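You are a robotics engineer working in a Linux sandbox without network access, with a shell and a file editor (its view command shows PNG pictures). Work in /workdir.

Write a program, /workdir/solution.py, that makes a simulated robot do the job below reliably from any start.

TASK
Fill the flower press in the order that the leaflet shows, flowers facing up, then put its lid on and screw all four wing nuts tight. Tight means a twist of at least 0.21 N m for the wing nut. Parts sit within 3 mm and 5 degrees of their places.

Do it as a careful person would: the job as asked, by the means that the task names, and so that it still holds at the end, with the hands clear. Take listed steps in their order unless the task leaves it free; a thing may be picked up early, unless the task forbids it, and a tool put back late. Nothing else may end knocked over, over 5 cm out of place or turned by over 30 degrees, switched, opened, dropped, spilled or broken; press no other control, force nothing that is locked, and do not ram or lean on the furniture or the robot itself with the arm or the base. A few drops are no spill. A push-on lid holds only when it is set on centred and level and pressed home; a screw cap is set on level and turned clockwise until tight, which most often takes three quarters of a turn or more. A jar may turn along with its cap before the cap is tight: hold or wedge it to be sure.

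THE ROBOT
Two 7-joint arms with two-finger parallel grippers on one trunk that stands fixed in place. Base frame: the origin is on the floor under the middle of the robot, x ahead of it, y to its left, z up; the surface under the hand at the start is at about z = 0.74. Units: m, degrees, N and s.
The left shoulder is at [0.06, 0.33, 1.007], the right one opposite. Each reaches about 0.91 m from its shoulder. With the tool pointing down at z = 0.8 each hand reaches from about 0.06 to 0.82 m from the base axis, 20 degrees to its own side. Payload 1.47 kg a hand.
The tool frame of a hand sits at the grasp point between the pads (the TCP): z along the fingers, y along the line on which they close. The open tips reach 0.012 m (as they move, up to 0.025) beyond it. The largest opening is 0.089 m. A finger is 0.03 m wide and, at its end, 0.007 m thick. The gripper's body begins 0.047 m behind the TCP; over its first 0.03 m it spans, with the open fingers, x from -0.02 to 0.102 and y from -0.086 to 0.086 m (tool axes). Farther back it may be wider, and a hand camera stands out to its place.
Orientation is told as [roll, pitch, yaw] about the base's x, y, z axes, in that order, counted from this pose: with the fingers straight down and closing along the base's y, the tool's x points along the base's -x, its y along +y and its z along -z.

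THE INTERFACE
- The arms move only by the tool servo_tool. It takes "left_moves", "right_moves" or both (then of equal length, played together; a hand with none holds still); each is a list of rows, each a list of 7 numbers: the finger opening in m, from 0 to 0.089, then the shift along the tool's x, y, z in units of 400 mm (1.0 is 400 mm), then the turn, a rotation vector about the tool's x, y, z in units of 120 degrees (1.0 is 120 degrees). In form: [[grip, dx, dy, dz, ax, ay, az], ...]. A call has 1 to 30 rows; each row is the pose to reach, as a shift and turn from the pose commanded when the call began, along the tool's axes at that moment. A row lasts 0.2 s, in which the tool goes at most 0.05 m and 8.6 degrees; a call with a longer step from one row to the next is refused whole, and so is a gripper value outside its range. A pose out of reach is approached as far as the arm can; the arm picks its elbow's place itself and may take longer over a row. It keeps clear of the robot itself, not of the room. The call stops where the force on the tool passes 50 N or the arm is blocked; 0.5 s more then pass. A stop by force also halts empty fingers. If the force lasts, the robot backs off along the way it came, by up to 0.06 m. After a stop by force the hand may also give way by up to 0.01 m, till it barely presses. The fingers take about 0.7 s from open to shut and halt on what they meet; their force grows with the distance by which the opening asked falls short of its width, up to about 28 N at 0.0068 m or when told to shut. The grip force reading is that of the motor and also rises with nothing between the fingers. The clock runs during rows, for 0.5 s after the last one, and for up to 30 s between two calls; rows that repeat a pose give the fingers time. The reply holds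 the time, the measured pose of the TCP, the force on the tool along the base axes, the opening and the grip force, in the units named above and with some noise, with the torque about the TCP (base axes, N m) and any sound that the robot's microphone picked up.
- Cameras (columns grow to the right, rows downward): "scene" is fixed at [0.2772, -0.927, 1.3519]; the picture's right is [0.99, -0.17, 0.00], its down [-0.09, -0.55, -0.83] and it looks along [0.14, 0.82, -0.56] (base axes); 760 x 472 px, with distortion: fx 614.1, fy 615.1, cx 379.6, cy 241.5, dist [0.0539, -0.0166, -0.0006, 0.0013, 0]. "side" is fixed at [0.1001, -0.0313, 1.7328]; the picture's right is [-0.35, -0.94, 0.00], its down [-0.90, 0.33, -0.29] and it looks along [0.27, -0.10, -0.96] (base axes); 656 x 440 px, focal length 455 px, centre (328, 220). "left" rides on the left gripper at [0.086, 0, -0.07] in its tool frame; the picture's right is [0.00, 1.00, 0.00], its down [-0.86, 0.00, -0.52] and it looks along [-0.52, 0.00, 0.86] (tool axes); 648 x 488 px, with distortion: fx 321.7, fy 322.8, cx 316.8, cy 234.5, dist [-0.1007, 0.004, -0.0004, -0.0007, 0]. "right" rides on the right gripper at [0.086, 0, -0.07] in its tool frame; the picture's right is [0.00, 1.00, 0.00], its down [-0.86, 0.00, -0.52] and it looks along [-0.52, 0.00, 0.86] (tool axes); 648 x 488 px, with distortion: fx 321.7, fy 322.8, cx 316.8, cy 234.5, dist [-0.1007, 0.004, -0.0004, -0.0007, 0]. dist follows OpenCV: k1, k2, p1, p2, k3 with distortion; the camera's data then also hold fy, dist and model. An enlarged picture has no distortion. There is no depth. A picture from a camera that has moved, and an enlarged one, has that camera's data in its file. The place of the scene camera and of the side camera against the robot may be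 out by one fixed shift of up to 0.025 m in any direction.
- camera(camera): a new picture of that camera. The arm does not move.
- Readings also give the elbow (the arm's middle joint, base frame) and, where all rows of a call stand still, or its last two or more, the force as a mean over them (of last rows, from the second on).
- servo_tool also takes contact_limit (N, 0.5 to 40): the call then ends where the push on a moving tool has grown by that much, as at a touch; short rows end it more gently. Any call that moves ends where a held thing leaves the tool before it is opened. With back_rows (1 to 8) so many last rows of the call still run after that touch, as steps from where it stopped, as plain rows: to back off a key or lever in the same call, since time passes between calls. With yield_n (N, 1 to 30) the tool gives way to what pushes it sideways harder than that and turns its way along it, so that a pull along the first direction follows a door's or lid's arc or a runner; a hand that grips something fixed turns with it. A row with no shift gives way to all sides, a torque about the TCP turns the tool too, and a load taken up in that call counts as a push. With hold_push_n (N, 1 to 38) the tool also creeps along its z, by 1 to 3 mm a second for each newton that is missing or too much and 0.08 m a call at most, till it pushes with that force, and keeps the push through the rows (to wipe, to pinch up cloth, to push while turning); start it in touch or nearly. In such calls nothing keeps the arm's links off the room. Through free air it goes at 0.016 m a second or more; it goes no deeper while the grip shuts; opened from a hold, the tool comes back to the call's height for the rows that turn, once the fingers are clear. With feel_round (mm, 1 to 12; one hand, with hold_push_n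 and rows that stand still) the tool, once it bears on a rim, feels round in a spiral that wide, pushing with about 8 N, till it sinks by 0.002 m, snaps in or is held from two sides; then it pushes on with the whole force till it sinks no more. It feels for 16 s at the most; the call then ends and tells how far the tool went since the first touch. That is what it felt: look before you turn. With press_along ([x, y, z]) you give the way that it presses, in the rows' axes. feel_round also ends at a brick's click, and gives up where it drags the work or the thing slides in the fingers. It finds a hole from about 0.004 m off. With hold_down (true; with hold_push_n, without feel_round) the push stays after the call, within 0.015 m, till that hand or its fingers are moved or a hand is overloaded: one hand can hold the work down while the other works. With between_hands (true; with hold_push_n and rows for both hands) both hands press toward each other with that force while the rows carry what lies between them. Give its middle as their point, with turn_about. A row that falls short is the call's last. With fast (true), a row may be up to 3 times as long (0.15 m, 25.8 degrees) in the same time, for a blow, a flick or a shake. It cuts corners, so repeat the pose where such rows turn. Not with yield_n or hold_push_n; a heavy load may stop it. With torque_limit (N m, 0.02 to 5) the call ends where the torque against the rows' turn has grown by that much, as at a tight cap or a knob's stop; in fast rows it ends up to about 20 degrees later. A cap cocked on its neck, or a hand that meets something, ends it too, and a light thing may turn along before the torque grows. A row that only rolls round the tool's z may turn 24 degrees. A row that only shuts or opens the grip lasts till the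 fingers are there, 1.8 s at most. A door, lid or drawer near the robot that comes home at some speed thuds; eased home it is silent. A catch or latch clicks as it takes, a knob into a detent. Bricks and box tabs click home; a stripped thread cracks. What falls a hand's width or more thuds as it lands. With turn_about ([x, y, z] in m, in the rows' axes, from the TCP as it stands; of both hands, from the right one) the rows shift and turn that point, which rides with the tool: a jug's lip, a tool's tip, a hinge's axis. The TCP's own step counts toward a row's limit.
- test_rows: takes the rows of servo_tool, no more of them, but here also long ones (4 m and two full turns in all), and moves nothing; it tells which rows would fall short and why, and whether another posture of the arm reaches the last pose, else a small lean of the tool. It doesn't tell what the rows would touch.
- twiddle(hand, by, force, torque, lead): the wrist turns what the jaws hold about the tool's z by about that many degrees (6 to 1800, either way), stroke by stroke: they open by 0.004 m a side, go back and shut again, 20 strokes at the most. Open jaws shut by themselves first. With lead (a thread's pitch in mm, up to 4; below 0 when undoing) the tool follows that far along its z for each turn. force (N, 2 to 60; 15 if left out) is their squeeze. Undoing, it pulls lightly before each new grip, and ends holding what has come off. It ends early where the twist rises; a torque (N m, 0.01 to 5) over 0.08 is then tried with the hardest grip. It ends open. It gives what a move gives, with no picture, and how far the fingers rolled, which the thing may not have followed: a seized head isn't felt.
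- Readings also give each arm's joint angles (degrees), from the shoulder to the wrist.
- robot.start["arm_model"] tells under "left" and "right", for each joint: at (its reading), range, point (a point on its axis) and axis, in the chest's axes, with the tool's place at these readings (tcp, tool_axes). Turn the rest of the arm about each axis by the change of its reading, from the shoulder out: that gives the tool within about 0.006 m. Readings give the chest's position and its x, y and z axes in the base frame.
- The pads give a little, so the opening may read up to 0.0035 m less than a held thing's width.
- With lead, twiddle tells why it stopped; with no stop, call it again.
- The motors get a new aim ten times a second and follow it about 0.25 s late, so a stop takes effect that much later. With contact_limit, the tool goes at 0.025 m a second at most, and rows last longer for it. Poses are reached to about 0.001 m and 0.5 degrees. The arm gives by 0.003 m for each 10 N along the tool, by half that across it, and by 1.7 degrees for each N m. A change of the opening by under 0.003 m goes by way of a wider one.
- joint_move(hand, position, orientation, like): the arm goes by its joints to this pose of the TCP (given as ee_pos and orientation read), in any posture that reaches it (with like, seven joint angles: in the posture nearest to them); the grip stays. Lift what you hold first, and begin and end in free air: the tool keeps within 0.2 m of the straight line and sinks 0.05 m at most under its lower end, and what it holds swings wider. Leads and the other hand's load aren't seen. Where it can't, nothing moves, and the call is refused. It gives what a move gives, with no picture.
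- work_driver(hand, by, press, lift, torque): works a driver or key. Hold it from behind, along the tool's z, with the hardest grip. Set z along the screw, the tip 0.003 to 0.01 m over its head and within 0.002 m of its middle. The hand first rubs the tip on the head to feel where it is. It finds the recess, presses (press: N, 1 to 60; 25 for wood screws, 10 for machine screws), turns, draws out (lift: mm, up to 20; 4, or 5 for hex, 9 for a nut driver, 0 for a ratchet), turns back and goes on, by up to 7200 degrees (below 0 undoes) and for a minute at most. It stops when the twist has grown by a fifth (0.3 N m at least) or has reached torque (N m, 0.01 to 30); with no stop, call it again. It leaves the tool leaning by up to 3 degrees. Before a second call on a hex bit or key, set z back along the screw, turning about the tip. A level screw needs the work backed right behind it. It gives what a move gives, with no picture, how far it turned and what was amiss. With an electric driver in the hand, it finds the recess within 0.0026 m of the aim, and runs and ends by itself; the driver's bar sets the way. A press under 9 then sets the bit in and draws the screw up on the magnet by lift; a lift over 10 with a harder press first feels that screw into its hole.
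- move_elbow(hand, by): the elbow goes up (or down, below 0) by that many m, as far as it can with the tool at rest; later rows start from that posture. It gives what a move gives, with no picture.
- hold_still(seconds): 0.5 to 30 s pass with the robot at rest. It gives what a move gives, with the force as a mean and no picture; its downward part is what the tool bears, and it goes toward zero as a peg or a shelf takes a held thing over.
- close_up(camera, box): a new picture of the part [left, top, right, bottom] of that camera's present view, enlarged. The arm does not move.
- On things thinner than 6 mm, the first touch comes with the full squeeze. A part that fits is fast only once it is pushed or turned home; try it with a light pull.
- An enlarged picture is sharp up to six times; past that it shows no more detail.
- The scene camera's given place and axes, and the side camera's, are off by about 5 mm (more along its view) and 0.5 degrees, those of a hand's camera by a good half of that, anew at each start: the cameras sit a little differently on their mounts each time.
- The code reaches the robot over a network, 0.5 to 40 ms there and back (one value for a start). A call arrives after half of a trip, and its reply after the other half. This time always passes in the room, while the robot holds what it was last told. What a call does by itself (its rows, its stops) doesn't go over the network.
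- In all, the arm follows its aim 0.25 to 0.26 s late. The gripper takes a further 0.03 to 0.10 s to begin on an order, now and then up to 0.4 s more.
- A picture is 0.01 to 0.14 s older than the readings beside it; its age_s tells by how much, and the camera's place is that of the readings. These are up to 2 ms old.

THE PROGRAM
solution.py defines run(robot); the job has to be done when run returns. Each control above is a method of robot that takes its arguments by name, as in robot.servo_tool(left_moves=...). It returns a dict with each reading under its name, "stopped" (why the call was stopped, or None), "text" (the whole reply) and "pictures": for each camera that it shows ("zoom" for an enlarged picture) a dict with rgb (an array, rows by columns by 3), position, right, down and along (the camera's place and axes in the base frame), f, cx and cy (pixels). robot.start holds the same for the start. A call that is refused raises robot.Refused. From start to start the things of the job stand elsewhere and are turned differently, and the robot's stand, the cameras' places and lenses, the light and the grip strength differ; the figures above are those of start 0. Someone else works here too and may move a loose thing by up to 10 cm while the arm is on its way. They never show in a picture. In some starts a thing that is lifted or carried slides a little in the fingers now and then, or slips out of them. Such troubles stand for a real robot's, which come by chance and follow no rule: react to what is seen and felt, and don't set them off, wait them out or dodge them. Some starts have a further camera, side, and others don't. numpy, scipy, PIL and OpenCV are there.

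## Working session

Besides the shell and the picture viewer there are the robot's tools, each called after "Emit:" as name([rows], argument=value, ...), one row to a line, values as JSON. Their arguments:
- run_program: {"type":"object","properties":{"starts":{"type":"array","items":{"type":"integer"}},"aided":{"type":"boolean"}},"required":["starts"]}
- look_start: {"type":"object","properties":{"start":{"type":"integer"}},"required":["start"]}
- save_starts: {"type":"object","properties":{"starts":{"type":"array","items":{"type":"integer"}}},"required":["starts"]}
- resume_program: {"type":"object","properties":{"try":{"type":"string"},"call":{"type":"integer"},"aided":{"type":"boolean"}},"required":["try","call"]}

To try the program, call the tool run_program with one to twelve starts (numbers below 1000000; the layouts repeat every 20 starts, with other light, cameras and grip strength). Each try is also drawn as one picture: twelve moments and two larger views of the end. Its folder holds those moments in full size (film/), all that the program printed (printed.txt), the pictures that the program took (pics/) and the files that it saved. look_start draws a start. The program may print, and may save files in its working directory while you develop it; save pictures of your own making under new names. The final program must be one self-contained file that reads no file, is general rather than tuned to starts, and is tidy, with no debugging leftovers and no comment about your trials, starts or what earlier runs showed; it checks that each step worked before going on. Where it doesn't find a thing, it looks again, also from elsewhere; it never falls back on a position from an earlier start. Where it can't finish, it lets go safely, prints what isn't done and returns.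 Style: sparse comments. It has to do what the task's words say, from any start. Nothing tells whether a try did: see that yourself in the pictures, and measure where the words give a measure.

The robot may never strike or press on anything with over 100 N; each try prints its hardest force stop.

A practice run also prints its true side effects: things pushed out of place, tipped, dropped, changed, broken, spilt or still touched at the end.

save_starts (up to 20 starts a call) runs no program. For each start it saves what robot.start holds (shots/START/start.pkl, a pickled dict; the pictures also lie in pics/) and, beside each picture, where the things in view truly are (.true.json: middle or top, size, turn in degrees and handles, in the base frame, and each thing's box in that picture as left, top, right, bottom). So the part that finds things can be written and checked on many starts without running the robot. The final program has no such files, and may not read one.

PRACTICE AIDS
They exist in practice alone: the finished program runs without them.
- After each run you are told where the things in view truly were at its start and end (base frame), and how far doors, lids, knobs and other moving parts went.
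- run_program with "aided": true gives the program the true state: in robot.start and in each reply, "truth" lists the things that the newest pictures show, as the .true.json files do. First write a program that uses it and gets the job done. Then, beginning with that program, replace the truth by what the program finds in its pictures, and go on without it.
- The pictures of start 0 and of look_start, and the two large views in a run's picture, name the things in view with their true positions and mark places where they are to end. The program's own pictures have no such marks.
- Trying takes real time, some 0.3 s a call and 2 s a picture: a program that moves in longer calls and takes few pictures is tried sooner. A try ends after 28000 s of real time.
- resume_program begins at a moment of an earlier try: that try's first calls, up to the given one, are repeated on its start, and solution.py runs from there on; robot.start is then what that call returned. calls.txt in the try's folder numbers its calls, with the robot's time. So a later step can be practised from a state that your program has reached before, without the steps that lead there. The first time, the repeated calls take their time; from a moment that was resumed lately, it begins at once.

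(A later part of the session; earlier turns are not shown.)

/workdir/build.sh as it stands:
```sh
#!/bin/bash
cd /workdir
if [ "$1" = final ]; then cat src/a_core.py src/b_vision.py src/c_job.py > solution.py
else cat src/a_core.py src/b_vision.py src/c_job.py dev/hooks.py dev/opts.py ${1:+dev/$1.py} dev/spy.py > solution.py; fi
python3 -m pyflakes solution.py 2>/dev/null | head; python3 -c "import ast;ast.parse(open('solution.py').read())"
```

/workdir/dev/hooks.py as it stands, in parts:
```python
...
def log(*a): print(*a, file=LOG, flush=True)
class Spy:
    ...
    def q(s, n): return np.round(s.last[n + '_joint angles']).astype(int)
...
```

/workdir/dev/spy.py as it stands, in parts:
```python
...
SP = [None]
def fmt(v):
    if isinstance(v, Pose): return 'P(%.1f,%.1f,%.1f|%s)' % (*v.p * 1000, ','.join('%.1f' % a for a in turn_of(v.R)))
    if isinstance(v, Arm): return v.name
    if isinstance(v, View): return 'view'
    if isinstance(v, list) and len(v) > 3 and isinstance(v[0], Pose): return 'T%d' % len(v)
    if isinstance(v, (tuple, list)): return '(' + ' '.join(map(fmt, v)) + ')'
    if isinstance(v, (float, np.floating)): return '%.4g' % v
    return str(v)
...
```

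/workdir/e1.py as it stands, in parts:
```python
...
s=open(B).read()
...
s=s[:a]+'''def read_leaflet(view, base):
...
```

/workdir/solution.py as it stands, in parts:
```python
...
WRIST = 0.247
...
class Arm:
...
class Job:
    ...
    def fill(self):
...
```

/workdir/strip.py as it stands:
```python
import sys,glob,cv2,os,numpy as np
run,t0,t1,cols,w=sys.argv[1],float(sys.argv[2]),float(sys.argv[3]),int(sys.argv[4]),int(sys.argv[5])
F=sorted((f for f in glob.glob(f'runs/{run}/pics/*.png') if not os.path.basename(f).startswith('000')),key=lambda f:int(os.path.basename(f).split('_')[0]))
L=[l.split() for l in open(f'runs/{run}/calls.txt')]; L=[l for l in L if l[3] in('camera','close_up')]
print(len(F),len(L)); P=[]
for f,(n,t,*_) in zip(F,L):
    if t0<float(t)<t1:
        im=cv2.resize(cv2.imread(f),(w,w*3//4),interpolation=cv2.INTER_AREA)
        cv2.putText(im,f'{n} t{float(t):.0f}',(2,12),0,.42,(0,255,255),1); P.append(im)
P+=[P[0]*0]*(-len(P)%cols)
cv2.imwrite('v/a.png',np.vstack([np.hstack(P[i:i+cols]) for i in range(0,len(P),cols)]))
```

View /workdir/v/a.png

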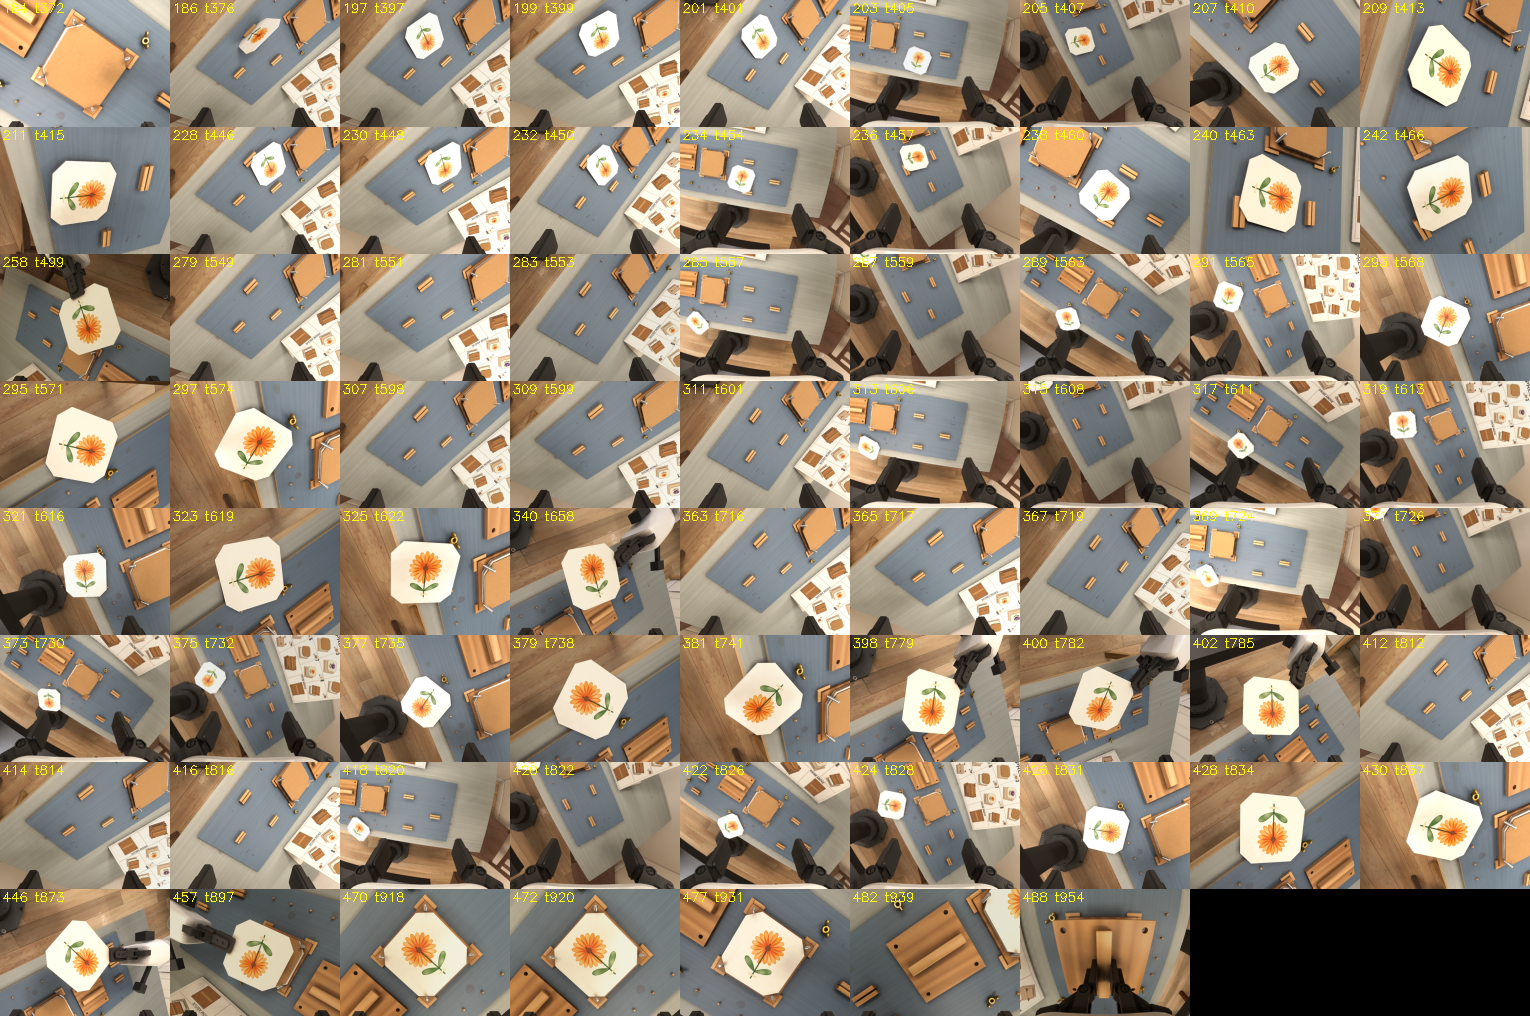

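```bash
cd /workdir; cat dev/drop3.py; echo ------; cat dev/kin.py | head -60; echo -----; cat tv.py ds.py mkcal.py; grep -h -E 'hand_over|see_in_hand' runs/0{27,28,29,30,31,32,33,35}_*/log.txt | grep -E 'TROUBLE|hand_over' | cut -c1-200
```

```text
# own practice: sheets laid off on purpose, own lid drop, own nut drops
OFF = [Pose()]
_tp0 = Job.tilted_place
def tilted_place(job, arm):
    h, t = _tp0(job, arm); T = arm.base @ OFF[0] @ arm.base.inverse(); return T @ h, T @ t
Job.tilted_place = tilted_place
_drag0 = Job.drag
def drag(job, a, b): stack(); return _drag0(job, a, b)
Job.drag = drag
LID = []
_ll0 = Job.lower_lid
def lower_lid(job, arm, held, place):
    if not LID: return _ll0(job, arm, held, place)
    f = LID.pop(); rec = []; above = (place + 0.035 * Z) @ held.inverse()
    arm.play = lambda steps, **k: rec.extend(steps) or True
    arm.travel(above, above.p[2] + 0.01, step=0.005); del arm.play
    rec = rec[:max(1, int(f * len(rec)))]
    arm.play(rec); log('DROP lid f %.2f' % f, fmt(arm.aim @ held)); arm.grip(0.04); arm.move(arm.aim + 0.03 * Z); arm.grip(0)
    raise Trouble('own drop')
Job.lower_lid = lower_lid
_tl0 = Job.take_lid
def take_lid(job):
    r = _tl0(job); log('   LID truth', tline(lambda t: 'lid' in t['name'], job.base.p)); return r
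Job.take_lid = take_lid
MODE = ['']
_mg0, _dg0 = Job.moving_grips, Job.driver_grips
def moving_grips(job, arm, nut):
    for g in _mg0(job, arm, nut):
        if MODE[0] == 'rub' or (MODE[0] == 'hub' and tilt(nut) > 45 and g[1] != 0.015): continue
        yield g
Job.moving_grips = moving_grips
_np0 = Job.nut_plan
def nut_plan(job, nut, seer):
    if MODE[0] == 'rub' or (MODE[0] == 'hub' and tilt(nut) > 45): job.driver_grips = lambda n: iter(()) if n is nut else _dg0(job, n)
    log('   MODE', MODE[0], 'tilt %.0f' % tilt(nut))
    try: return _np0(job, nut, seer)
    finally: MODE[0] = ''; job.__dict__.pop('driver_grips', None)
Job.nut_plan = nut_plan
def MAIN(robot):
    job = Job(robot); rng = np.random.default_rng(int(abs(sum(robot.start['left_ee_pos']) * 1e4)))
    job.find_press()
    for arm in job.driver, job.other(job.driver): job.gauge(arm)
    order = job.read_order(); job.take_stock(order)
    pick = rng.choice(6, 2, replace=False)
    for k in range(6):
        OFF[0] = Pose()
        if k in pick: OFF[0] = Pose(R=rot(Z, rng.choice([-6, 6]))) if k == pick[0] else Pose((rng.choice([-.003, .003]), 0, 0))
        log('OFF', fmt(OFF[0])); job.add_sheet(order[k], order[k:].count(order[k]))
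    LID[:] = [rng.uniform(0.1, 1)]
    job.retry(job.add_lid, tries=6)
    for corner, mode in zip(CORNERS, ('hub', 'rub', 'hub')):
        job.see_bolts(); held, origin = job.retry(job.take_nut); arm = job.driver
        spot = job.base @ vec(rng.uniform(-0.11, 0.02), rng.choice([-1, 1]) * rng.uniform(0.09, 0.13), 0.035)
        R = rot(Z, heading(spot - arm.shoulder) + rng.uniform(-40, 40)) @ rot(Y, -45) @ down(90)
        try: arm.travel(Pose(spot - R @ held.p, R), 0.88); arm.grip(0.03); arm.move(arm.aim + 0.08 * Z)
        except Trouble: job.let_go()
        log('DROP nut', fmt(spot)); MODE[0] = mode; job.spots = []
        _sv = Job.survey
        def survey(back):
            _sv(job, back); job.spots.sort(key=lambda s: np.linalg.norm(s - spot))
        job.survey = survey
        job.retry(job.seat_nut, corner, tries=10); del job.survey
------
import numpy as np
from scipy.spatial.transform import Rotation as Rot
def rodr(a,t):
    K=np.array([[0,-a[2],a[1]],[a[2],0,-a[0]],[-a[1],a[0],0]])
    return np.eye(3)+np.sin(t)*K+(1-np.cos(t))*K@K
class Kin:
    def __init__(s,start,name):
        m=start['arm_model'][name]; C=np.array(start['chest axes']).T; c=np.array(start['chest position'])
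        s.q0=np.radians(m['at']); s.lim=np.radians(m['range'])
        s.P=np.array(m['point'])@C.T+c; s.A=np.array(m['axis'])@C.T; s.A/=np.linalg.norm(s.A,axis=1)[:,None]
        s.t=C@np.array(m['tcp'])+c; s.T=Rot.from_matrix(C@np.array(m['tool_axes']).T).as_matrix()
    def fk(s,q):
        R=np.eye(3); t=np.zeros(3); P=np.zeros((7,3)); A=np.zeros((7,3))
        for i in range(7):
            P[i]=R@s.P[i]+t; A[i]=R@s.A[i]
            M=rodr(s.A[i],q[i]-s.q0[i]); t=t+R@(s.P[i]-M@s.P[i]); R=R@M
        return R@s.t+t,R@s.T,P,A
    def ik(s,p,R,q,it=60,rest=None):
        q=q.copy()
        for k in range(it):
            t,T,P,A=s.fk(q)
            e=np.r_[p-t,0.3*Rot.from_matrix(R@T.T).as_rotvec()]
            if np.linalg.norm(e)<3e-4 and (rest is None or k>15): return q,True
            J=np.vstack([np.cross(A,t-P).T,0.3*A.T])
            Ji=J.T@np.linalg.inv(J@J.T+1e-4*np.eye(6))
            d=Ji@e
            if rest is not None and k<it-10: d+=(np.eye(7)-Ji@J)@(rest-q)*0.2*np.array([1,1,1,1,1,1,0])
            d*=min(1,0.4/np.abs(d).max())
            q=np.clip(q+d,s.lim[:,0]+0.03,s.lim[:,1]-0.03)
        return q,np.linalg.norm(e)<1e-3
-----
import sys,time,glob; sys.path.insert(0,'/workdir')
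from ds import *
src=open('/workdir/src/a_core.py').read()+open('/workdir/src/b_vision.py').read()
exec(compile(src,'src','exec'))
np.set_printoptions(precision=2,suppress=True,linewidth=200)
RUNS=['/workdir/runs/013_start8']+['/workdir/runs/014_start%d'%s for s in (1,4,5,6,7,12,15,18,19)]
def truth(M):
    T={}
    for m in M:
        for t in m['reply']['truth']: T[(t['name'],tuple(t['centre']))]=t
    return list(T.values())
def base_of(M):
    C=np.array([t for t in truth(M) if 'base' in t['name']][0]['centre']); C[2]=0.757; return C
def draw(V,shape,col=(255,0,255),im=None):
    im=V.rgb.copy() if im is None else im
    for a,b in V.project(shape[:,:2]): cv2.line(im,tuple(int(v*16) for v in a),tuple(int(v*16) for v in b),col,1,cv2.LINE_8,4)
    return im
CAL=pickle.load(open('/workdir/cal.pkl','rb')) if os.path.exists('/workdir/cal.pkl') else {}
def view(r,m): return View(pic(m),Pose(*CAL[r,m['cam']]))
C2=pickle.load(open('/workdir/cal2.pkl','rb')) if os.path.exists('/workdir/cal2.pkl') else {}
def view(r,m): c=C2[r,m['cam']]; return View(pic(m),Pose(*c[:2]),c[2])
def basep(r,cam='right'): return Pose(*C2[r,cam][3:])
import pickle,glob,cv2,numpy as np,os
def load(run):
    M=pickle.load(open(run+'/meta.pkl','rb'))
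    F=sorted((f for f in glob.glob(run+'/pics/*.png') if not os.path.basename(f).startswith('000')),key=lambda f:int(os.path.basename(f).split('_')[0]))
    for m,f in zip(M,F[len(F)-len(M):]): m['file']=f
    return M
def pic(m):
    p=dict(m['pic']); p['rgb']=cv2.cvtColor(cv2.imread(m['file']),cv2.COLOR_BGR2RGB); return p
def sheet(ims,out,cols,scale=1.0,labels=None):
    o=[]
    for i,im in enumerate(ims):
        im=np.nan_to_num(np.asarray(im,np.float32)).clip(0,255).astype(np.uint8)
        if im.ndim==2: im=cv2.cvtColor(im,cv2.COLOR_GRAY2RGB)
        im=cv2.resize(im,None,fx=scale,fy=scale,interpolation=cv2.INTER_AREA if scale<1 else cv2.INTER_CUBIC)
        if labels: cv2.putText(im,str(labels[i]),(3,14),0,0.45,(255,255,0),1)
        o.append(im)
    H=max(i.shape[0] for i in o); W=max(i.shape[1] for i in o)
    o=[cv2.copyMakeBorder(i,0,H-i.shape[0]+2,0,W-i.shape[1]+2,0) for i in o]
    while len(o)%cols: o.append(np.zeros_like(o[0]))
    cv2.imwrite(out,np.vstack([np.hstack(o[i:i+cols]) for i in range(0,len(o),cols)])[...,::-1])
from tv import *
import re
C2=pickle.load(open('cal2.pkl','rb')) if os.path.exists('cal2.pkl') else {}
for r in sorted(sum([glob.glob('/workdir/runs/'+a) for a in sys.argv[1:]],[])):
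    if (r,'right') in C2 or not os.path.exists(r+'/meta.pkl'): continue
    M=load(r); L=open(r+'/log.txt').read().split('\n')
    for cam in ('right','left'):
        k=[i for i,l in enumerate(L) if 'gauge (%s) -> None'%cam in l]
        if not k: continue
        l=[l for l in L[:k[0]] if 'calibrate ()' in l][-1]; v=[float(x) for x in re.findall(r'-?\d+\.\d+',l)]
        V=[View(pic(m)) for m in M if m['tag']=='gauge' and m['cam']==cam][-4:]
        mount,base=calibrate(V,Pose(np.array(v[6:9])/1000,rot(Z,v[11]+1e-9)),0.2); C2[r,cam]=(mount.p,mount.R,colour_balance(V,base),base.p,base.R)
pickle.dump(C2,open('cal2.pkl','wb'))
   #142 t287 hand_over (right P(-0.0,0.0,86.9|-84.9,-35.2,-35.2) 0.002) -> P(11.6,0.0,70.0|-62.2,79.3,79.3)
TROUBLE in see_in_hand the sheet is not seen in the hand q [-35  21  37 128  76  85 -54] [   2   16    2   83   43  103 -146]
TROUBLE in hand_over the sheet is not seen in the hand q [-35  21  37 128  76  85 -54] [   2   16    2   83   43  103 -146]
   #366 t779 hand_over (left P(-1.9,0.0,79.1|-90.0,-0.6,-0.6) 0.003) -> P(11.7,0.0,70.4|89.5,10.9,-10.9)
   #153 t310 hand_over (right P(-21.4,0.0,73.5|90.0,-1.6,1.6) 0.002) -> P(10.2,0.0,71.2|-89.5,10.9,10.9)
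   #142 t291 hand_over (right P(-2.8,0.0,79.1|-75.7,-58.1,-58.1) 0.002) -> P(10.7,0.0,70.4|-62.2,79.3,79.3)
   #214 t444 hand_over (left P(-33.7,0.0,70.7|-80.9,46.7,46.7) 0.003) -> P(10.9,0.0,70.4|75.3,-59.0,59.0)
   #136 t281 hand_over (right P(19.3,0.0,88.3|-87.8,-23.5,-23.5) 0.002) -> P(11.4,0.0,70.5|-62.3,79.2,79.2)
   #178 t364 hand_over (left P(-22.7,0.0,78.2|-89.5,11.1,11.1) 0.003) -> P(10.8,0.0,70.3|89.5,11.0,-11.0)
   #146 t312 hand_over (right P(0.0,0.0,72.2|-90.0,0.0,0.0) 0.002) -> P(11.9,0.0,69.9|-62.0,79.5,79.5)
   #167 t338 hand_over (left P(-23.6,0.0,79.5|-89.5,11.1,11.1) 0.003) -> P(12.2,0.0,69.9|89.5,11.0,-11.0)
   #202 t399 hand_over (right P(-23.1,-0.0,80.0|89.5,11.3,-11.3) 0.002) -> P(0.0,0.0,71.4|-90.0,-0.1,-0.1)
   #134 t280 hand_over (left P(-24.6,0.0,64.7|-89.8,7.1,7.1) 0.003) -> P(11.1,0.0,70.2|89.5,11.0,-11.0)
   #272 t571 hand_over (right P(-23.2,-0.0,69.6|90.0,-1.6,1.6) 0.003) -> P(-0.9,0.0,71.7|-90.0,-0.1,-0.1)
   #599 t1258 hand_over (right P(-22.5,0.0,69.2|90.0,-1.1,1.1) 0.003) -> P(-0.7,0.0,72.3|-90.0,0.1,0.1)
   #199 t423 hand_over (right P(39.1,0.0,83.9|-15.7,119.3,119.3)) -> P(0.5,0.0,72.0|-90.0,-0.1,-0.1)
   #139 t304 hand_over (left P(6.5,0.0,78.9|-89.8,6.8,6.8)) -> P(11.3,-0.0,70.1|89.5,11.0,-11.0)
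   #83 t193 hand_over (left P(6.8,-0.0,73.5|-89.8,6.3,6.3)) -> P(1.0,-0.0,71.8|90.0,-0.1,0.1)
   #96 t218 hand_over (right P(1.0,-0.0,71.8|90.0,-0.1,0.1)) -> P(11.0,0.0,70.8|-89.5,11.0,11.0)
   #122 t272 hand_over (left P(20.0,0.0,79.2|-90.0,0.0,0.0)) -> P(2.1,-0.0,73.3|90.0,0.1,-0.1)
   #135 t296 hand_over (right P(2.1,-0.0,73.3|90.0,0.1,-0.1)) -> P(11.6,0.0,69.0|-89.5,10.9,10.9)
TROUBLE in see_in_hand the sheet is not seen in the hand q [  8  48  16  81  65  61 -27] [ -16   51   11   51   36  102 -138]
   #141 t313 hand_over (left P(-21.7,0.0,79.7|-90.0,-1.0,-1.0)) -> P(-2.1,-0.0,73.9|90.0,-0.0,0.0)
   #154 t338 hand_over (right P(-2.1,-0.0,73.9|90.0,-0.0,0.0)) -> P(12.4,0.0,70.9|-89.5,10.9,10.9)
   #225 t518 hand_over (right P(-22.2,-0.0,68.9|90.0,-1.4,1.4)) -> P(10.8,0.0,70.2|-89.5,10.9,10.9)
   #157 t346 hand_over (left P(-0.0,0.0,82.9|-41.8,100.8,100.8)) -> P(11.6,-0.0,69.6|75.4,-58.8,58.8)
   #162 t354 hand_over (right P(23.7,-0.0,74.3|88.7,18.2,-18.2)) -> P(-1.3,0.0,71.8|-90.0,0.0,0.0)
   #207 t450 hand_over (left P(6.2,0.0,79.7|-89.8,7.0,7.0)) -> P(-0.5,0.0,72.7|90.0,-0.2,0.2)
   #117 t256 hand_over (right P(22.5,0.0,76.3|88.7,17.9,-17.9)) -> P(11.3,0.0,71.8|-89.5,11.0,11.0)
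   #188 t422 hand_over (right P(0.0,0.0,82.9|84.9,-35.2,35.2)) -> P(0.3,0.0,73.2|-90.0,0.0,0.0)
   #153 t358 hand_over (right P(4.3,0.0,66.0|87.1,26.6,-26.6)) -> P(0.7,0.0,70.9|-90.0,0.1,0.1)
   #140 t277 hand_over (left P(-27.3,0.0,71.3|-90.0,3.4,3.4)) -> P(11.1,0.0,70.5|89.5,11.1,-11.1)
```

```bash
cd /workdir && cat > dev/fill.py <<'E'
_att = Arm.attempt
def attempt(s, *goals, **k):
    r = _att(s, *goals, **k)
    if SP[0].tag in ('hand_over', 'let_go', 'scoop_sheet', 'put_in'): log('       att', s.name, r, fmt(goals[-1]), 'err', np.round((s.pose.p - goals[-1].p) * 1000, 1), SP[0].q(s.name), 'wrist', np.round(s.pose @ (-WRIST * Z), 3), 'elbow', SP[0].last[s.name + '_elbow'], 'w %.1f' % (1000 * s.width))
    return r
Arm.attempt = attempt
def MAIN(robot): Job(robot).fill()
E
./build.sh fill; cat dev/drop2.py; cat dev/stress.py
```

```text
# own practice drops: open the fingers somewhere on the way, then let the real recovery work
PLAN = []
_carry0, _grip0 = Job.carry_sheet, Job.sheet_grip
def carry_sheet(job, arm, held):
    f = PLAN.pop() if PLAN else None
    if f is None or f > 1: return _carry0(job, arm, held)
    rec = []; arm.play = lambda steps, **k: rec.extend(steps) or True
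    _carry0(job, arm, held); del arm.play
    n = int(round(f * len(rec)))
    if n: arm.play(rec[:n])
    log('DROP f %.2f' % f, fmt(arm.aim @ held))
    arm.grip(0.03); arm.move(arm.aim @ Pose((0, 0, -0.04)), step=0.04); arm.grip(0)
    raise Trouble('own drop')
def sheet_grip(job, arm, sheet):
    if PLAN and PLAN[-1] > 1: log('OFFSET GRIP'); return sheet @ edge_grip(arm.side, 14, 0.036) if arm.reaches(sheet @ edge_grip(arm.side, 14, 0.036) + 0.06 * Z) else _grip0(job, arm, sheet)
    return _grip0(job, arm, sheet)
Job.carry_sheet, Job.sheet_grip = carry_sheet, sheet_grip
_scoop0 = Job.scoop_sheet
def scoop_sheet(job, top, turns):
    c = job.base @ top.p
    log('   LOOSE rel', np.round(top.p * 1000), 'yaw %.0f tilt %.0f' % (top.yaw, tilt(top)), '| truth', tline(lambda t: np.linalg.norm(t['centre'] - c) < .02, job.base.p))
    return _scoop0(job, top, turns)
Job.scoop_sheet = scoop_sheet
def MAIN(robot):
    job = Job(robot); rng = np.random.default_rng(int(abs(sum(robot.start['left_ee_pos']) * 1e4)))
    job.find_press()
    for arm in job.driver, job.other(job.driver): job.gauge(arm)
    order = ['card', 'pansy', 'card', 'fern', 'card', 'marigold']
    job.take_stock(order)
    n = rng.choice([0, 0, 1, 1, 2, 3]); log('N', n)
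    for k in range(n + 2):
        if k >= n: PLAN[:] = [rng.choice([0, 2, rng.uniform(0, .3), rng.uniform(0, 1), rng.uniform(0, 1), rng.uniform(0, 1)])]
        job.add_sheet(order[k], order[k:].count(order[k]))
def jm(s, goal, like):
    angles = Rotation.from_matrix(goal.R @ DOWN).as_euler("xyz", degrees=True)
    try: s.read(s.robot.joint_move(hand=s.name, position=goal.p.tolist(), orientation=angles.tolist(), like=[float(v) for v in like])); s.aim = goal if not s.stopped else s.pose; return True
    except s.robot.Refused: return False
def fly2(s, goal, posture):
    if s.aim.p[2] < HIGH - 0.02:
        s.attempt(s.within_reach(s.aim + (HIGH - s.aim.p[2]) * Z))
        if s.stopped or s.pose.p[2] < 0.9: raise s.failure()
    S = SP[0]; q = S.q(s.name); w = s.wound; d = np.linalg.norm(s.pose.p - goal.p)
    if jm(s, goal, posture):
        if w: log('UNW direct', s.name, q, '%.2f' % d, S.q(s.name))
        return
    pole = goal + vec(0.1, 0, 0)
    if jm(s, pole, posture): log('UNW pole', s.name, q, '%.2f' % d, S.q(s.name), jm(s, goal, posture)); return
    half = Pose((s.pose.p + goal.p) / 2, s.pose.R)
    ok = jm(s, Pose(goal.p, s.pose.R), (*posture[:6], q[6]))
    if ok and jm(s, goal, posture): log('UNW sameR', s.name, q, '%.2f' % d, S.q(s.name)); return
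    ok2 = jm(s, goal, (S.q(s.name) + np.array(posture)) / 2); q2 = S.q(s.name)
    if ok2 and jm(s, goal, posture): log('UNW half', s.name, q, '%.2f' % d, q2, S.q(s.name)); return
    s.read(s.robot.move_elbow(hand=s.name, by=0.3)); s.aim = s.pose; q3 = S.q(s.name)
    if jm(s, goal, posture): log('UNW elbow', s.name, q, '%.2f' % d, q3, S.q(s.name)); return
    log('UNW NONE', s.name, q, '%.2f' % d, ok, ok2, q3); s.move(goal)
Arm.fly = fly2
def MAIN(robot):
    job = Job(robot); rng = np.random.default_rng(int(abs(sum(robot.start['left_ee_pos']) * 1e4)))
    for a in job.arms: a.park()
    n = bad = 0
    while SP[0].last['time'] < 700:
        b = vec(rng.choice([.43, .48, .53, .58, .63]), rng.choice([-.235, -.185, -.135, -.085, -.035]), .757)
        spot = b + vec(rng.uniform(-.18, .13), rng.uniform(-.36, .36), 0); mode = rng.random(); P = []
        if mode < .7:
            arm = job.right if job.right.reaches(Pose(spot + 0.08 * Z, down(180))) else job.nearest(spot)
            roomy = unit((arm.shoulder + vec(0.42, -0.08 * arm.side, 0) - spot) * (1, 1, 0))
            P = [arm.viewpoint(spot, spot + 0.26 * Z), arm.viewpoint(spot, spot + 0.22 * Z + 0.14 * rot(Z, rng.choice([0, 60, -60])) @ roomy)]
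            t = Pose(spot * (1, 1, 0) + .905 * Z, down(rng.uniform(0, 360))); t = leaning(t, rng.normal(size=3), rng.choice([0, 0, 0, 20, 50]))
            P += [t] * bool(arm.reaches(t))
            if arm is job.right: P += [Pose(b + vec(*rng.choice([-.053, .053], 2), .15), down(heading(b - arm.shoulder) - 45)), arm.viewpoint(b, b + .27 * Z)]
        else:
            arm = job.nearest(spot) if rng.random() < .6 else job.arms[rng.integers(2)]
            if spot[1] * arm.side < -.3: continue
            P = [arm.viewpoint(spot, spot + e) for e in ((-0.02, 0, 0.42), (-0.14, 0, 0.41), (0, 0, 0.3), (-0.15, 0.08 * arm.side, 0.26), (-0.08, -0.15 * arm.side, 0.26))]
        for k, p in enumerate(P):
            n += 1
            try: job.use(arm).travel(p + max(0, .905 - p.p[2]) * Z, 0.93)
            except Trouble as e: bad += 1; log('FAIL', arm.name, 'mode %.1f' % mode, k, fmt(p), SP[0].q(arm.name), str(e)[-30:])
    log('STRESS', n, bad)
_stress = MAIN
def MAIN(robot):
    c = things(robot.truth, 'base')[0]['centre']
    if (round(c[0], 2), round(c[1], 3)) not in ((.48, -.185), (.53, -.135)): return _stress(robot)
    job = Job(robot); job.find_press()
    for arm in job.driver, job.other(job.driver): job.gauge(arm)
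    order = ['card', 'pansy', 'card', 'fern', 'card', 'marigold']; job.take_stock(order); arm = job.right
    def yaw():
        view = job.overhead(arm); sheet, _ = locate(view, arm.base @ Pose(job.stack * Z), SHEET, 0.006, 14, 0.0005); stack(); return arm.base.inverse() @ sheet
    for k in range(3):
        job.add_sheet(order[k], order[k:].count(order[k]))
        if k == 0: continue
        for opening, force, deg, turn in (.089, 3, 6, 0), (.089, 8, 6, 0), (.089, 1.2, 6, 0), (.089, 3, 25, 0), (.089, 3, 6, 90), (.07, 3, 25, 0):
            a = yaw(); d = -np.sign(a.yaw) * deg; first = arm.base @ Pose(a.p + TIP * Z, down(180 + turn - d / 2))
            arm.travel(first + 0.035 * Z, 0.93, opening=opening); arm.touch(0.05, 2, 0.003)
            arm.press(force, [(Pose(arm.aim.p, rot(Z, j * d) @ arm.aim.R), opening) for j in np.linspace(-0.1, 1.05, 30).clip(0, 1)])
            arm.move(arm.aim + 0.1 * Z); b = yaw()
            log('TWIST', order[k], opening, force, deg, turn, 'yaw %.1f -> %.1f' % (a.yaw, b.yaw), np.round((b.p - a.p)[:2] * 1000, 1))
```

Emit:
run_program(starts=[261], aided=true)

```text
start 261: the program ran to its end; ended at 676 s after 339 calls; force stops 0; side effects: press card a is still touched; picture: runs/037_start261/film.png
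truly, at the start (base frame, m): corrugated card middle [0.51, 0.24, 0.808], turned -90.0 degrees; pansy blotter middle [0.664, -0.26, 0.808], turned -90.0 degrees; corrugated card middle [0.585, 0.24, 0.808], turned -90.0 degrees; fern blotter middle [0.589, -0.4, 0.808], turned -90.0 degrees; corrugated card middle [0.66, 0.24, 0.808], turned -90.0 degrees; marigold blotter middle [0.514, -0.275, 0.808], turned -90.0 degrees; flower press lid middle [0.65, 0.083, 0.76], turned -90.0 degrees; wing nut middle [0.54, 0.308, 0.756], turned -47.0 degrees; wing nut middle [0.759, 0.092, 0.756], turned -175.0 degrees; wing nut middle [0.731, -0.151, 0.756], turned 39.0 degrees; wing nut middle [0.515, 0.035, 0.756], turned -75.0 degrees; flower press base middle [0.63, -0.085, 0.768], turned -90.0 degrees; flower press drawing board middle [0.62, -0.085, 0.75], turned -90.0 degrees
truly, at the end (base frame, m): corrugated card middle [0.637, 0.388, 0.808], turned -98.0 degrees; pansy blotter middle [0.724, -0.13, 0.808], turned -98.0 degrees; corrugated card middle [0.78, 0.401, 0.76], turned -93.0 degrees; fern blotter middle [0.627, -0.258, 0.808], turned -98.0 degrees; corrugated card middle [0.67, 0.259, 0.756], turned 173.0 degrees; marigold blotter middle [0.571, -0.124, 0.808], turned -98.0 degrees; flower press lid middle [0.755, 0.213, 0.76], turned -98.0 degrees; wing nut middle [0.673, 0.452, 0.756], turned -54.0 degrees; wing nut middle [0.864, 0.206, 0.756], turned 178.0 degrees; wing nut middle [0.802, -0.031, 0.756], turned 31.0 degrees; wing nut middle [0.611, 0.184, 0.756], turned -47.0 degrees; flower press drawing board middle [0.702, 0.051, 0.75], turned -98.0 degrees; flower press base middle [0.711, 0.049, 0.768], turned -98.0 degrees
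EXC ^^^^^^^^^^^^^^^^^^^
  File "solution.py", line 233, in move
    raise self.failure()
<run_path>.Trouble: the left arm did not get through: stopped in row 5 (left hand): the force on the tool changed by as much as was asked; the commanded pose now lies on the row's line, as far along as the tool got
```

```bash
cd /workdir; sed -n '18,400p' runs/037_start261/log.txt | grep -v -E 'fly |TROUBLE in (place_sheet|retrieve|add_sheet|fill)' | sed -E 's/ wrist.* w / w /; s/the force on the tool chang.*q \[/.. q [/' | cut -c1-170 | head -130
```

```text
  #59 t121 see_sheets (right (card pansy card fern card marigold) 3) -> (P(665.5,-259.2,808.4|-0.3,-90.0,-0.3) P(514.2,-274.2,808.4|0.1,-90.0,0.1) P(589.1,-400.3,808.4|-0
  #63 t131 see_sheets (left (card pansy card fern card marigold) 3) -> (P(586.2,240.7,807.4|0.6,-90.0,0.6) P(510.8,241.2,807.4|0.7,-90.0,0.7) P(661.6,240.6,807.4|0.5,-90.
 #63 t131 take_stock ((card pansy card fern card marigold)) -> None
   #65 t132 see_sheets (left (card) 3) -> (P(586.0,240.8,807.4|0.7,-90.0,0.7) P(510.5,241.2,807.4|0.7,-90.0,0.7) P(661.3,240.7,807.4|0.4,-90.0,0.4))
   #70 t143 pluck_sheet (left P(661.3,240.7,807.4|0.4,-90.0,0.4)) -> P(6.8,-0.0,70.7|-89.8,6.3,6.3)
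  #71 t147 stopped in row 10 (left hand): the held thing left the tool; 
TROUBLE in carry_sheet the left arm did not get through: stopped in row 10 (left hand): the held thing left the tool; the commanded pose is now the measured one q [-27  5
       att left True P(670.1,255.0,880.4|105.2,-31.3,15.3) err [-0.   0.2 -0.3] [-28  55  22  74  48  85 -62] w 14.6
       att left True P(670.1,255.1,930.4|105.2,-31.3,15.2) err [0.2 0.8 0.1] [-29  50  23  74  49  87 -59] w 14.6
  #74 t150 let_go () -> None
   #80 t159 see_sheets (left (card) 3) -> (P(584.3,241.4,807.4|-1.5,-90.0,-1.5) P(510.7,242.1,807.4|0.1,-90.0,0.1))
       att left True P(399.9,510.1,1067.1|-161.0,80.6,-0.0) err [ 0.3 -1.8  1.9] [-55 -20  22 119   8  80 -88] w 88.9
       att right True P(610.8,86.4,824.5|50.7,126.4,56.5) err [-0.8  1.5  2.5] [ 71  52 -46 112 -25 -33 -51] w 24.4
       att right True P(610.8,86.4,797.5|50.7,126.4,56.5) err [-0.4 -0.4 -0.4] [ 71  58 -45 110 -22 -36 -51] w 24.4
       att right True P(610.8,86.4,794.5|50.7,126.4,56.5) err [-0.2 -0.5 -0. ] [ 71  58 -45 110 -21 -36 -51] w 24.4
     settle 1 [-0.2 -0.5 -0. ] [ 71  58 -45 110 -21 -36 -51] F [-1.1 -0.6 -0.1]
       att right True P(617.1,103.2,792.8|50.7,126.4,56.5) err [ 0.2  0.1 -0.8] [ 70  59 -44 106 -20 -32 -51] w 24.4
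       att right True P(624.1,127.2,857.4|50.7,125.8,56.8) err [ 1.4 -1.2 -4.3] [ 68  50 -41 104 -27 -24 -51] w 2.9
       att right True P(625.3,126.1,1020.0|50.7,126.1,56.4) err [0.  1.4 1.2] [ 51  24 -17 102 -38   0 -60] w 2.9
    #102 t203 scoop_sheet (P(13.6,250.5,15.5|-13.3,-2.3,69.8) T8) -> (right P(33.7,0.0,70.7|-80.9,-46.7,-46.7))
   #102 t203 retrieve_sheet (T8) -> (right P(33.7,0.0,70.7|-80.9,-46.7,-46.7))
REFUSED joint_move it found no way there; nothing moved
       att right True P(413.9,-69.5,1050.0|47.6,95.5,95.5) err [-0.2  1.9  0.9] [120  33 -92 168  -8 -82 -56] w 2.9
       att right True P(413.9,-69.5,970.0|47.6,95.5,95.5) err [ 0.6 -0.2 -0.7] [108  83 -77 165  10 -95 -10] w 2.9
     #106 t211 see_in_hand (right P(33.7,0.0,70.7|-80.9,-46.7,-46.7)) -> P(37.1,0.0,68.1|-81.7,-44.7,-44.7)
       att right True P(416.3,-69.8,970.0|48.6,94.6,94.6) err [-0.2  0.  -1. ] [109  82 -76 166  10 -92 -11] w 2.9
       att left True P(351.9,54.2,967.8|82.5,42.8,42.3) err [0.7 0.1 0.1] [108  43 -54 172  22 -95 129] w 26.3
       att left True P(384.5,31.0,967.7|82.5,42.8,42.3) err [-0.3 -0.3 -0.5] [105  44 -55 165  19 -90 128] w 26.3
       att right True P(367.5,-104.7,969.7|48.7,94.5,94.7) err [-0.7  0.   1.3] [119 104 -77 178  14 -94  14] w 26.1
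  #113 t226  ['right hand out of reach, approached as far as the arm can: row 2 (row 2: joint 2, 6 at its end (1 is at the shoulder); short by 0.027 m and 4.0 degrees)']
       att right False P(399.9,-509.9,1067.1|-82.3,-160.1,0.0) err [-33.3 402.8 -86.1] [118 118 -85 178   8 -95  27] w 26.1
  #115 t229  ['right hand out of reach, approached as far as the arm can: row 1 (row 1: joint 2, 6 at its end (1 is at the shoulder); short by 0.029 m and 0.0 degrees)']
       att right False P(366.6,-107.1,1020.0|48.6,95.0,94.3) err [ -0.8   1.6 -30. ] [118 117 -89 178   4 -95  27] w 26.1
    #117 t237 hand_over (right P(33.7,0.0,70.7|-80.9,-46.7,-46.7)) -> P(12.2,0.0,70.7|-89.5,11.1,11.1)
       att left True P(399.9,510.1,1067.1|160.0,82.5,0.0) err [-0.2 -1.2 -1.6] [  28   36  -91   89 -144  -92  172] w 2.9
REFUSED joint_move it found no way there; nothing moved
       att left True P(399.9,510.1,1067.1|173.9,-46.6,0.0) err [-1.2  0.3 -1.5] [  22   22  -69   87 -159  -85  102] w 2.9
  #120 t248  ['left hand out of reach, approached as far as the arm can: row 10 (row 10: joint 6, 7 at its end (1 is at the shoulder); short by 0.022 m and 3.0 degrees)']
       att left False P(635.2,-16.5,870.3|114.3,-9.0,-14.1) err [-67.4 143.6 122.3] [   0   65   13   29 -143  -95  173] w 2.9
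       att left True P(399.9,510.1,1067.1|-178.6,22.5,0.0) err [ 2.7 -3.5 -0.6] [ -15   12  -16   86 -176  -82  135] w 2.9
REFUSED joint_move it found no way there; nothing moved
       att left True P(399.9,510.1,1067.1|173.9,-46.6,0.0) err [-1.7  0.9 -0.9] [ -15   12  -16   86 -176  -82  119] w 2.9
  #125 t260  ['left hand out of reach, approached as far as the arm can: row 10 (row 10: joint 6, 7 at its end (1 is at the shoulder); short by 0.023 m and 3.0 degrees)']
       att left False P(635.2,-16.5,870.3|114.3,-9.0,-14.1) err [-67.7 142.9 122.7] [   1   66   12   27 -142  -96  173] w 2.9
TROUBLE in put_in the left arm did not get through: out of reach q [   1   66   12   27 -142  -96  173] [-26 -19  -1 119   0  79 -58]
  #127 t268 stopped in row 27 (left hand): the force on the tool changed 
       att left False P(567.5,126.4,693.0|129.9,-16.8,-8.4) err [ -0.6  -1.2 177.6] [  -3   65   11   51 -141  -80  156] w 2.9
       att left True P(572.0,143.5,886.9|129.8,-16.8,-8.4) err [-0.1 -1.2 -0.7] [  -3   66   10   47 -141  -84  157] w 18.2
       att left True P(571.9,143.3,936.8|129.8,-16.8,-8.4) err [-0.1 -0.4 -1.7] [  -2   63    8   42 -140  -89  162] w 18.2
  #130 t271 let_go () -> None
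   #138 t288 see_sheets (left (card) 3) -> (P(510.5,241.3,807.4|0.9,-90.0,0.9) P(589.1,256.3,807.4|-0.1,-90.0,-0.1))
  #153 t323 stopped in row 17 (right hand): the force on the tool change 
     press z 772.7 -> 768.4 xy [0.4988 0.0999] F [-0.4  0.3  0.8] [0.2 0.6 1.8] M [ 0.01 -0.1   0.03]
       #156 t333 rub (right P(577.4,100.3,784.1|119.6,-134.5,-0.0) P(496.0,100.6,775.6|127.1,-127.5,-0.0) 0.089) -> None
      #156 t333 drag (P(-53.6,185.0,2.5|0.7,-7.3,-6.4) P(-135.0,185.0,-6.0|0.0,0.0,0.0)) -> None
     #156 t333 draw_to_edge (P(-53.6,185.0,2.5|0.7,-7.3,-6.4)) -> None
TROUBLE in scoop_sheet a loose sheet has no edge that a finger gets under q [-25 -18  -2 119  -1  79 -57] [ 21  37  31  88 -21  61 147]
       att right True P(498.4,100.0,893.1|-126.7,127.6,-0.4) err [ 0.1 -0.4  0.3] [ 21  35  31  86 -20  64 146] w 88.7
       att right True P(498.5,99.9,943.1|-126.6,127.5,-0.4) err [0.2 0.7 0.2] [ 20  33  33  80 -19  72 146] w 88.7
  #159 t336 let_go () -> None
   #168 t354 see_sheets (left (card) 3) -> (P(588.9,256.0,807.4|0.4,-90.0,0.4) P(511.7,235.8,807.4|-0.9,-90.0,-0.9))
  #182 t387 stopped in row 17 (right hand): the force on the tool change 
     press z 772.8 -> 768.9 xy [0.4969 0.1027] F [0.  0.1 1.2] [0.1 0.1 2.1] M [-0.01 -0.1  -0.01]
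       #185 t396 rub (right P(555.8,102.4,782.4|124.8,-129.7,-0.0) P(496.0,102.6,775.6|127.1,-127.5,-0.0) 0.089) -> None
      #185 t396 drag (P(-75.3,187.1,0.8|-4.1,-4.8,87.9) P(-135.0,187.1,-6.0|0.0,0.0,90.0)) -> None
     #185 t396 draw_to_edge (P(-75.3,187.1,0.8|-4.1,-4.8,87.9)) -> None
TROUBLE in scoop_sheet a loose sheet has no edge that a finger gets under q [-27 -18  -1 119   0  79 -57] [ 20  37  32  87 -22  62 148]
       att right True P(496.5,102.9,893.5|-126.9,127.6,-0.1) err [-0.2 -1.2  0. ] [ 20  36  32  85 -20  65 147] w 88.7
       att right True P(496.4,102.6,943.5|-126.9,127.6,-0.1) err [1.2 0.4 0.9] [ 20  34  35  80 -20  72 146] w 88.7
  #188 t400 let_go () -> None
   #196 t414 see_sheets (left (card) 3) -> (P(588.9,255.6,807.4|0.4,-90.0,0.4) P(511.4,244.4,807.4|0.9,-90.0,0.9))
      #206 t430 drag (P(-85.2,188.1,-0.4|0.4,-5.3,-0.7) P(0.0,375.0,-6.0|0.0,0.0,0.0)) -> None
     #206 t430 draw_to_edge (P(-85.2,188.1,-0.4|0.4,-5.3,-0.7)) -> None
TROUBLE in scoop_sheet a loose sheet has no edge that a finger gets under q [-22  -4  66 127 -31  48   1] [-25 -18  -3 119  -1  79 -57]
  #206 t430 let_go () -> None
   #212 t440 see_sheets (left (card) 3) -> (P(509.9,240.3,807.4|1.7,-90.0,1.7) P(589.0,256.2,807.4|-0.1,-90.0,-0.1))
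  #224 t467 stopped in row 17 (left hand): the force on the tool changed 
     press z 769.5 -> 778.5 xy [0.7085 0.2839] F [-0.2 -0.6  0.5] [-6.1 -8.1  5.2] M [ 0.54 -0.17  0.26]
       #228 t478 rub (left P(544.5,103.3,780.1|180.0,-1.1,0.0) P(709.3,290.5,774.6|180.0,0.1,0.0) 0.089) -> None
      #228 t478 drag (P(-85.1,188.0,-0.5|0.4,-5.3,-0.7) P(80.0,375.0,-6.0|0.0,0.0,-0.0)) -> None
     #228 t478 draw_to_edge (P(-85.1,188.0,-0.5|0.4,-5.3,-0.7)) -> None
TROUBLE in scoop_sheet a loose sheet has no edge that a finger gets under q [-144  -53  126   72   43   75  -17] [-25 -18  -3 119  -1  79 -57]
       att left True P(709.5,291.8,901.8|180.0,0.1,0.3) err [-0.3 -0.6  0.6] [-144  -52  124   70   42   78  -17] w 88.5
       att left True P(709.5,291.6,952.0|179.9,0.1,0.4) err [-0.1 -2.2  0.2] [-147  -50  125   63   39   84  -14] w 88.5
  #231 t482 let_go () -> None
   #240 t496 see_sheets (left (card) 3) -> ()
       att left True P(399.9,510.1,1067.1|-166.4,68.6,0.0) err [ 1.   1.2 -1.4] [-43 -19  13 119   4  79 -77] w 88.5
       att left False P(659.2,338.0,805.4|132.5,-29.5,-3.8) err [ 5.4  1.3 11.8] [-18  55   7  65  30  85 -47] w 24.7
       att left False P(399.9,510.1,1067.1|-175.8,38.8,-0.0) err [ -4.3   8.4 -19.4] [-28 -17  -2 121   1  78 -56] w 24.7
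       att left True P(659.2,338.0,805.4|132.5,-29.5,-3.8) err [4.4 0.3 9.9] [-18  54   6  66  30  84 -47] w 24.7
  #260 t535 stopped in row 3 (left hand): the force on the tool changed  
       att left False P(659.2,338.0,778.4|132.5,-29.5,-3.8) err [ 7.8  0.5 38.3] [-17  54   6  66  29  83 -46] w 24.7
TROUBLE in scoop_sheet the left arm did not get through: stopped in row 3 (left hand): .. q [-17  54   6  66  29  83 -46] [-25 -18  -3 119  -1  79 -57]
       att left True P(671.7,353.6,836.2|137.6,-29.8,-4.1) err [-2.7  0.6 -3.8] [-19  55   6  62  29  87 -46] w 39.7
       att left True P(669.3,354.2,920.0|136.7,-29.6,-4.1) err [ 0.   1.1 -1. ] [-19  50   7  56  29  96 -41] w 39.7
  #264 t542 let_go () -> None
   #271 t553 see_sheets (left (card) 3) -> ()
  #283 t578 stopped in row 17 (left hand): the force on the tool changed 
     press z 770.7 -> 770.5 xy [0.6705 0.2897] F [-0.4  0.7  0.6] [-0.7 -1.4  2.8] M [-0.12 -0.07 -0.04]
       #285 t585 rub (left P(668.9,256.3,781.2|179.6,-11.8,0.0) P(668.9,290.4,774.6|180.0,0.1,0.0) 0.089) -> None
      #285 t585 drag (P(39.6,340.9,0.6|-0.0,-6.2,-7.6) P(39.6,375.0,-6.0|0.0,0.0,0.0)) -> None
     #285 t585 draw_to_edge (P(39.6,340.9,0.6|-0.0,-6.2,-7.6)) -> None
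TROUBLE in scoop_sheet a loose sheet has no edge that a finger gets under q [-136  -48  123   86   41   69  -20] [-25 -18  -3 119  -1  79 -57]
       att left True P(670.6,289.6,894.7|-179.9,0.2,0.1) err [-0.4 -0.1  0.5] [-136  -46  122   84   40   72  -19] w 88.9
       att left True P(670.5,289.6,944.8|-179.9,0.2,0.1) err [-0.6 -0.8  0.5] [-137  -43  121   80   37   78  -17] w 88.9
  #288 t589 let_go () -> None
   #296 t601 see_sheets (left (card) 3) -> ()
       att left True P(399.9,510.1,1067.1|-166.6,68.0,0.0) err [-1.5 -1.7  2.8] [-42 -19  12 119   4  80 -76] w 88.9
       att left True P(676.4,334.8,807.4|133.5,-10.9,4.0) err [ 1.7  2.  11.1] [-19  48   6  78  39  72 -42] w 24.0
  #312 t630 stopped in row 2 (left hand): the force on the tool changed  
       att left False P(676.4,334.8,780.4|133.5,-10.9,4.0) err [ 4.5  0.6 39.9] [-18  48   6  77  39  72 -41] w 24.0
TROUBLE in scoop_sheet the left arm did not get through: stopped in row 2 (left hand): .. q [-18  48   6  77  39  72 -41] [-25 -18  -3 119  -1  79 -57]
       att left True P(681.2,352.3,838.9|137.3,-10.9,3.2) err [-1.1  1.5 -3.3] [-20  48   6  75  39  76 -41] w 38.8
       att left True P(680.2,353.6,920.0|136.5,-10.8,3.4) err [-0.7  1.1 -1.3] [-21  42   6  72  38  83 -35] w 38.8
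  #316 t637 let_go () -> None
   #322 t646 see_sheets (left (card) 3) -> ()
       att left True P(399.9,510.1,1067.1|-166.7,67.9,-0.0) err [-0.6 -0.3 -2. ] [-52 -20  20 119   7  80 -79] w 88.8
       att left True P(676.5,334.9,807.2|13.3,162.3,-69.0) err [ 0.8 -0.7  0.2] [-16  50   1  77  45  75 135] w 23.6
  #336 t676 stopped in row 5 (left hand): the force on the tool changed  
       att left False P(676.5,334.9,780.2|13.3,162.3,-69.0) err [ 1.  -0.1 15.2] [-16  51   1  77  45  74 134] w 23.6
TROUBLE in scoop_sheet the left arm did not get through: stopped in row 5 (left hand): .. q [-16  51   1  77  45  74 134] [-24 -18  -3 119  -1  79 -57]
Traceback (most recent call last):
  File "solution.py", line 1845, in run
    try: (MAIN or _run)(S)
         ~~~~~~~~~~~~~~^^^
  File "solution.py", line 1770, in MAIN
    def MAIN(robot): Job(robot).fill()
                     ~~~~~~~~~~~~~~~^^
  File "solution.py", line 1801, in g
    try: r = f(*a, **k)
```

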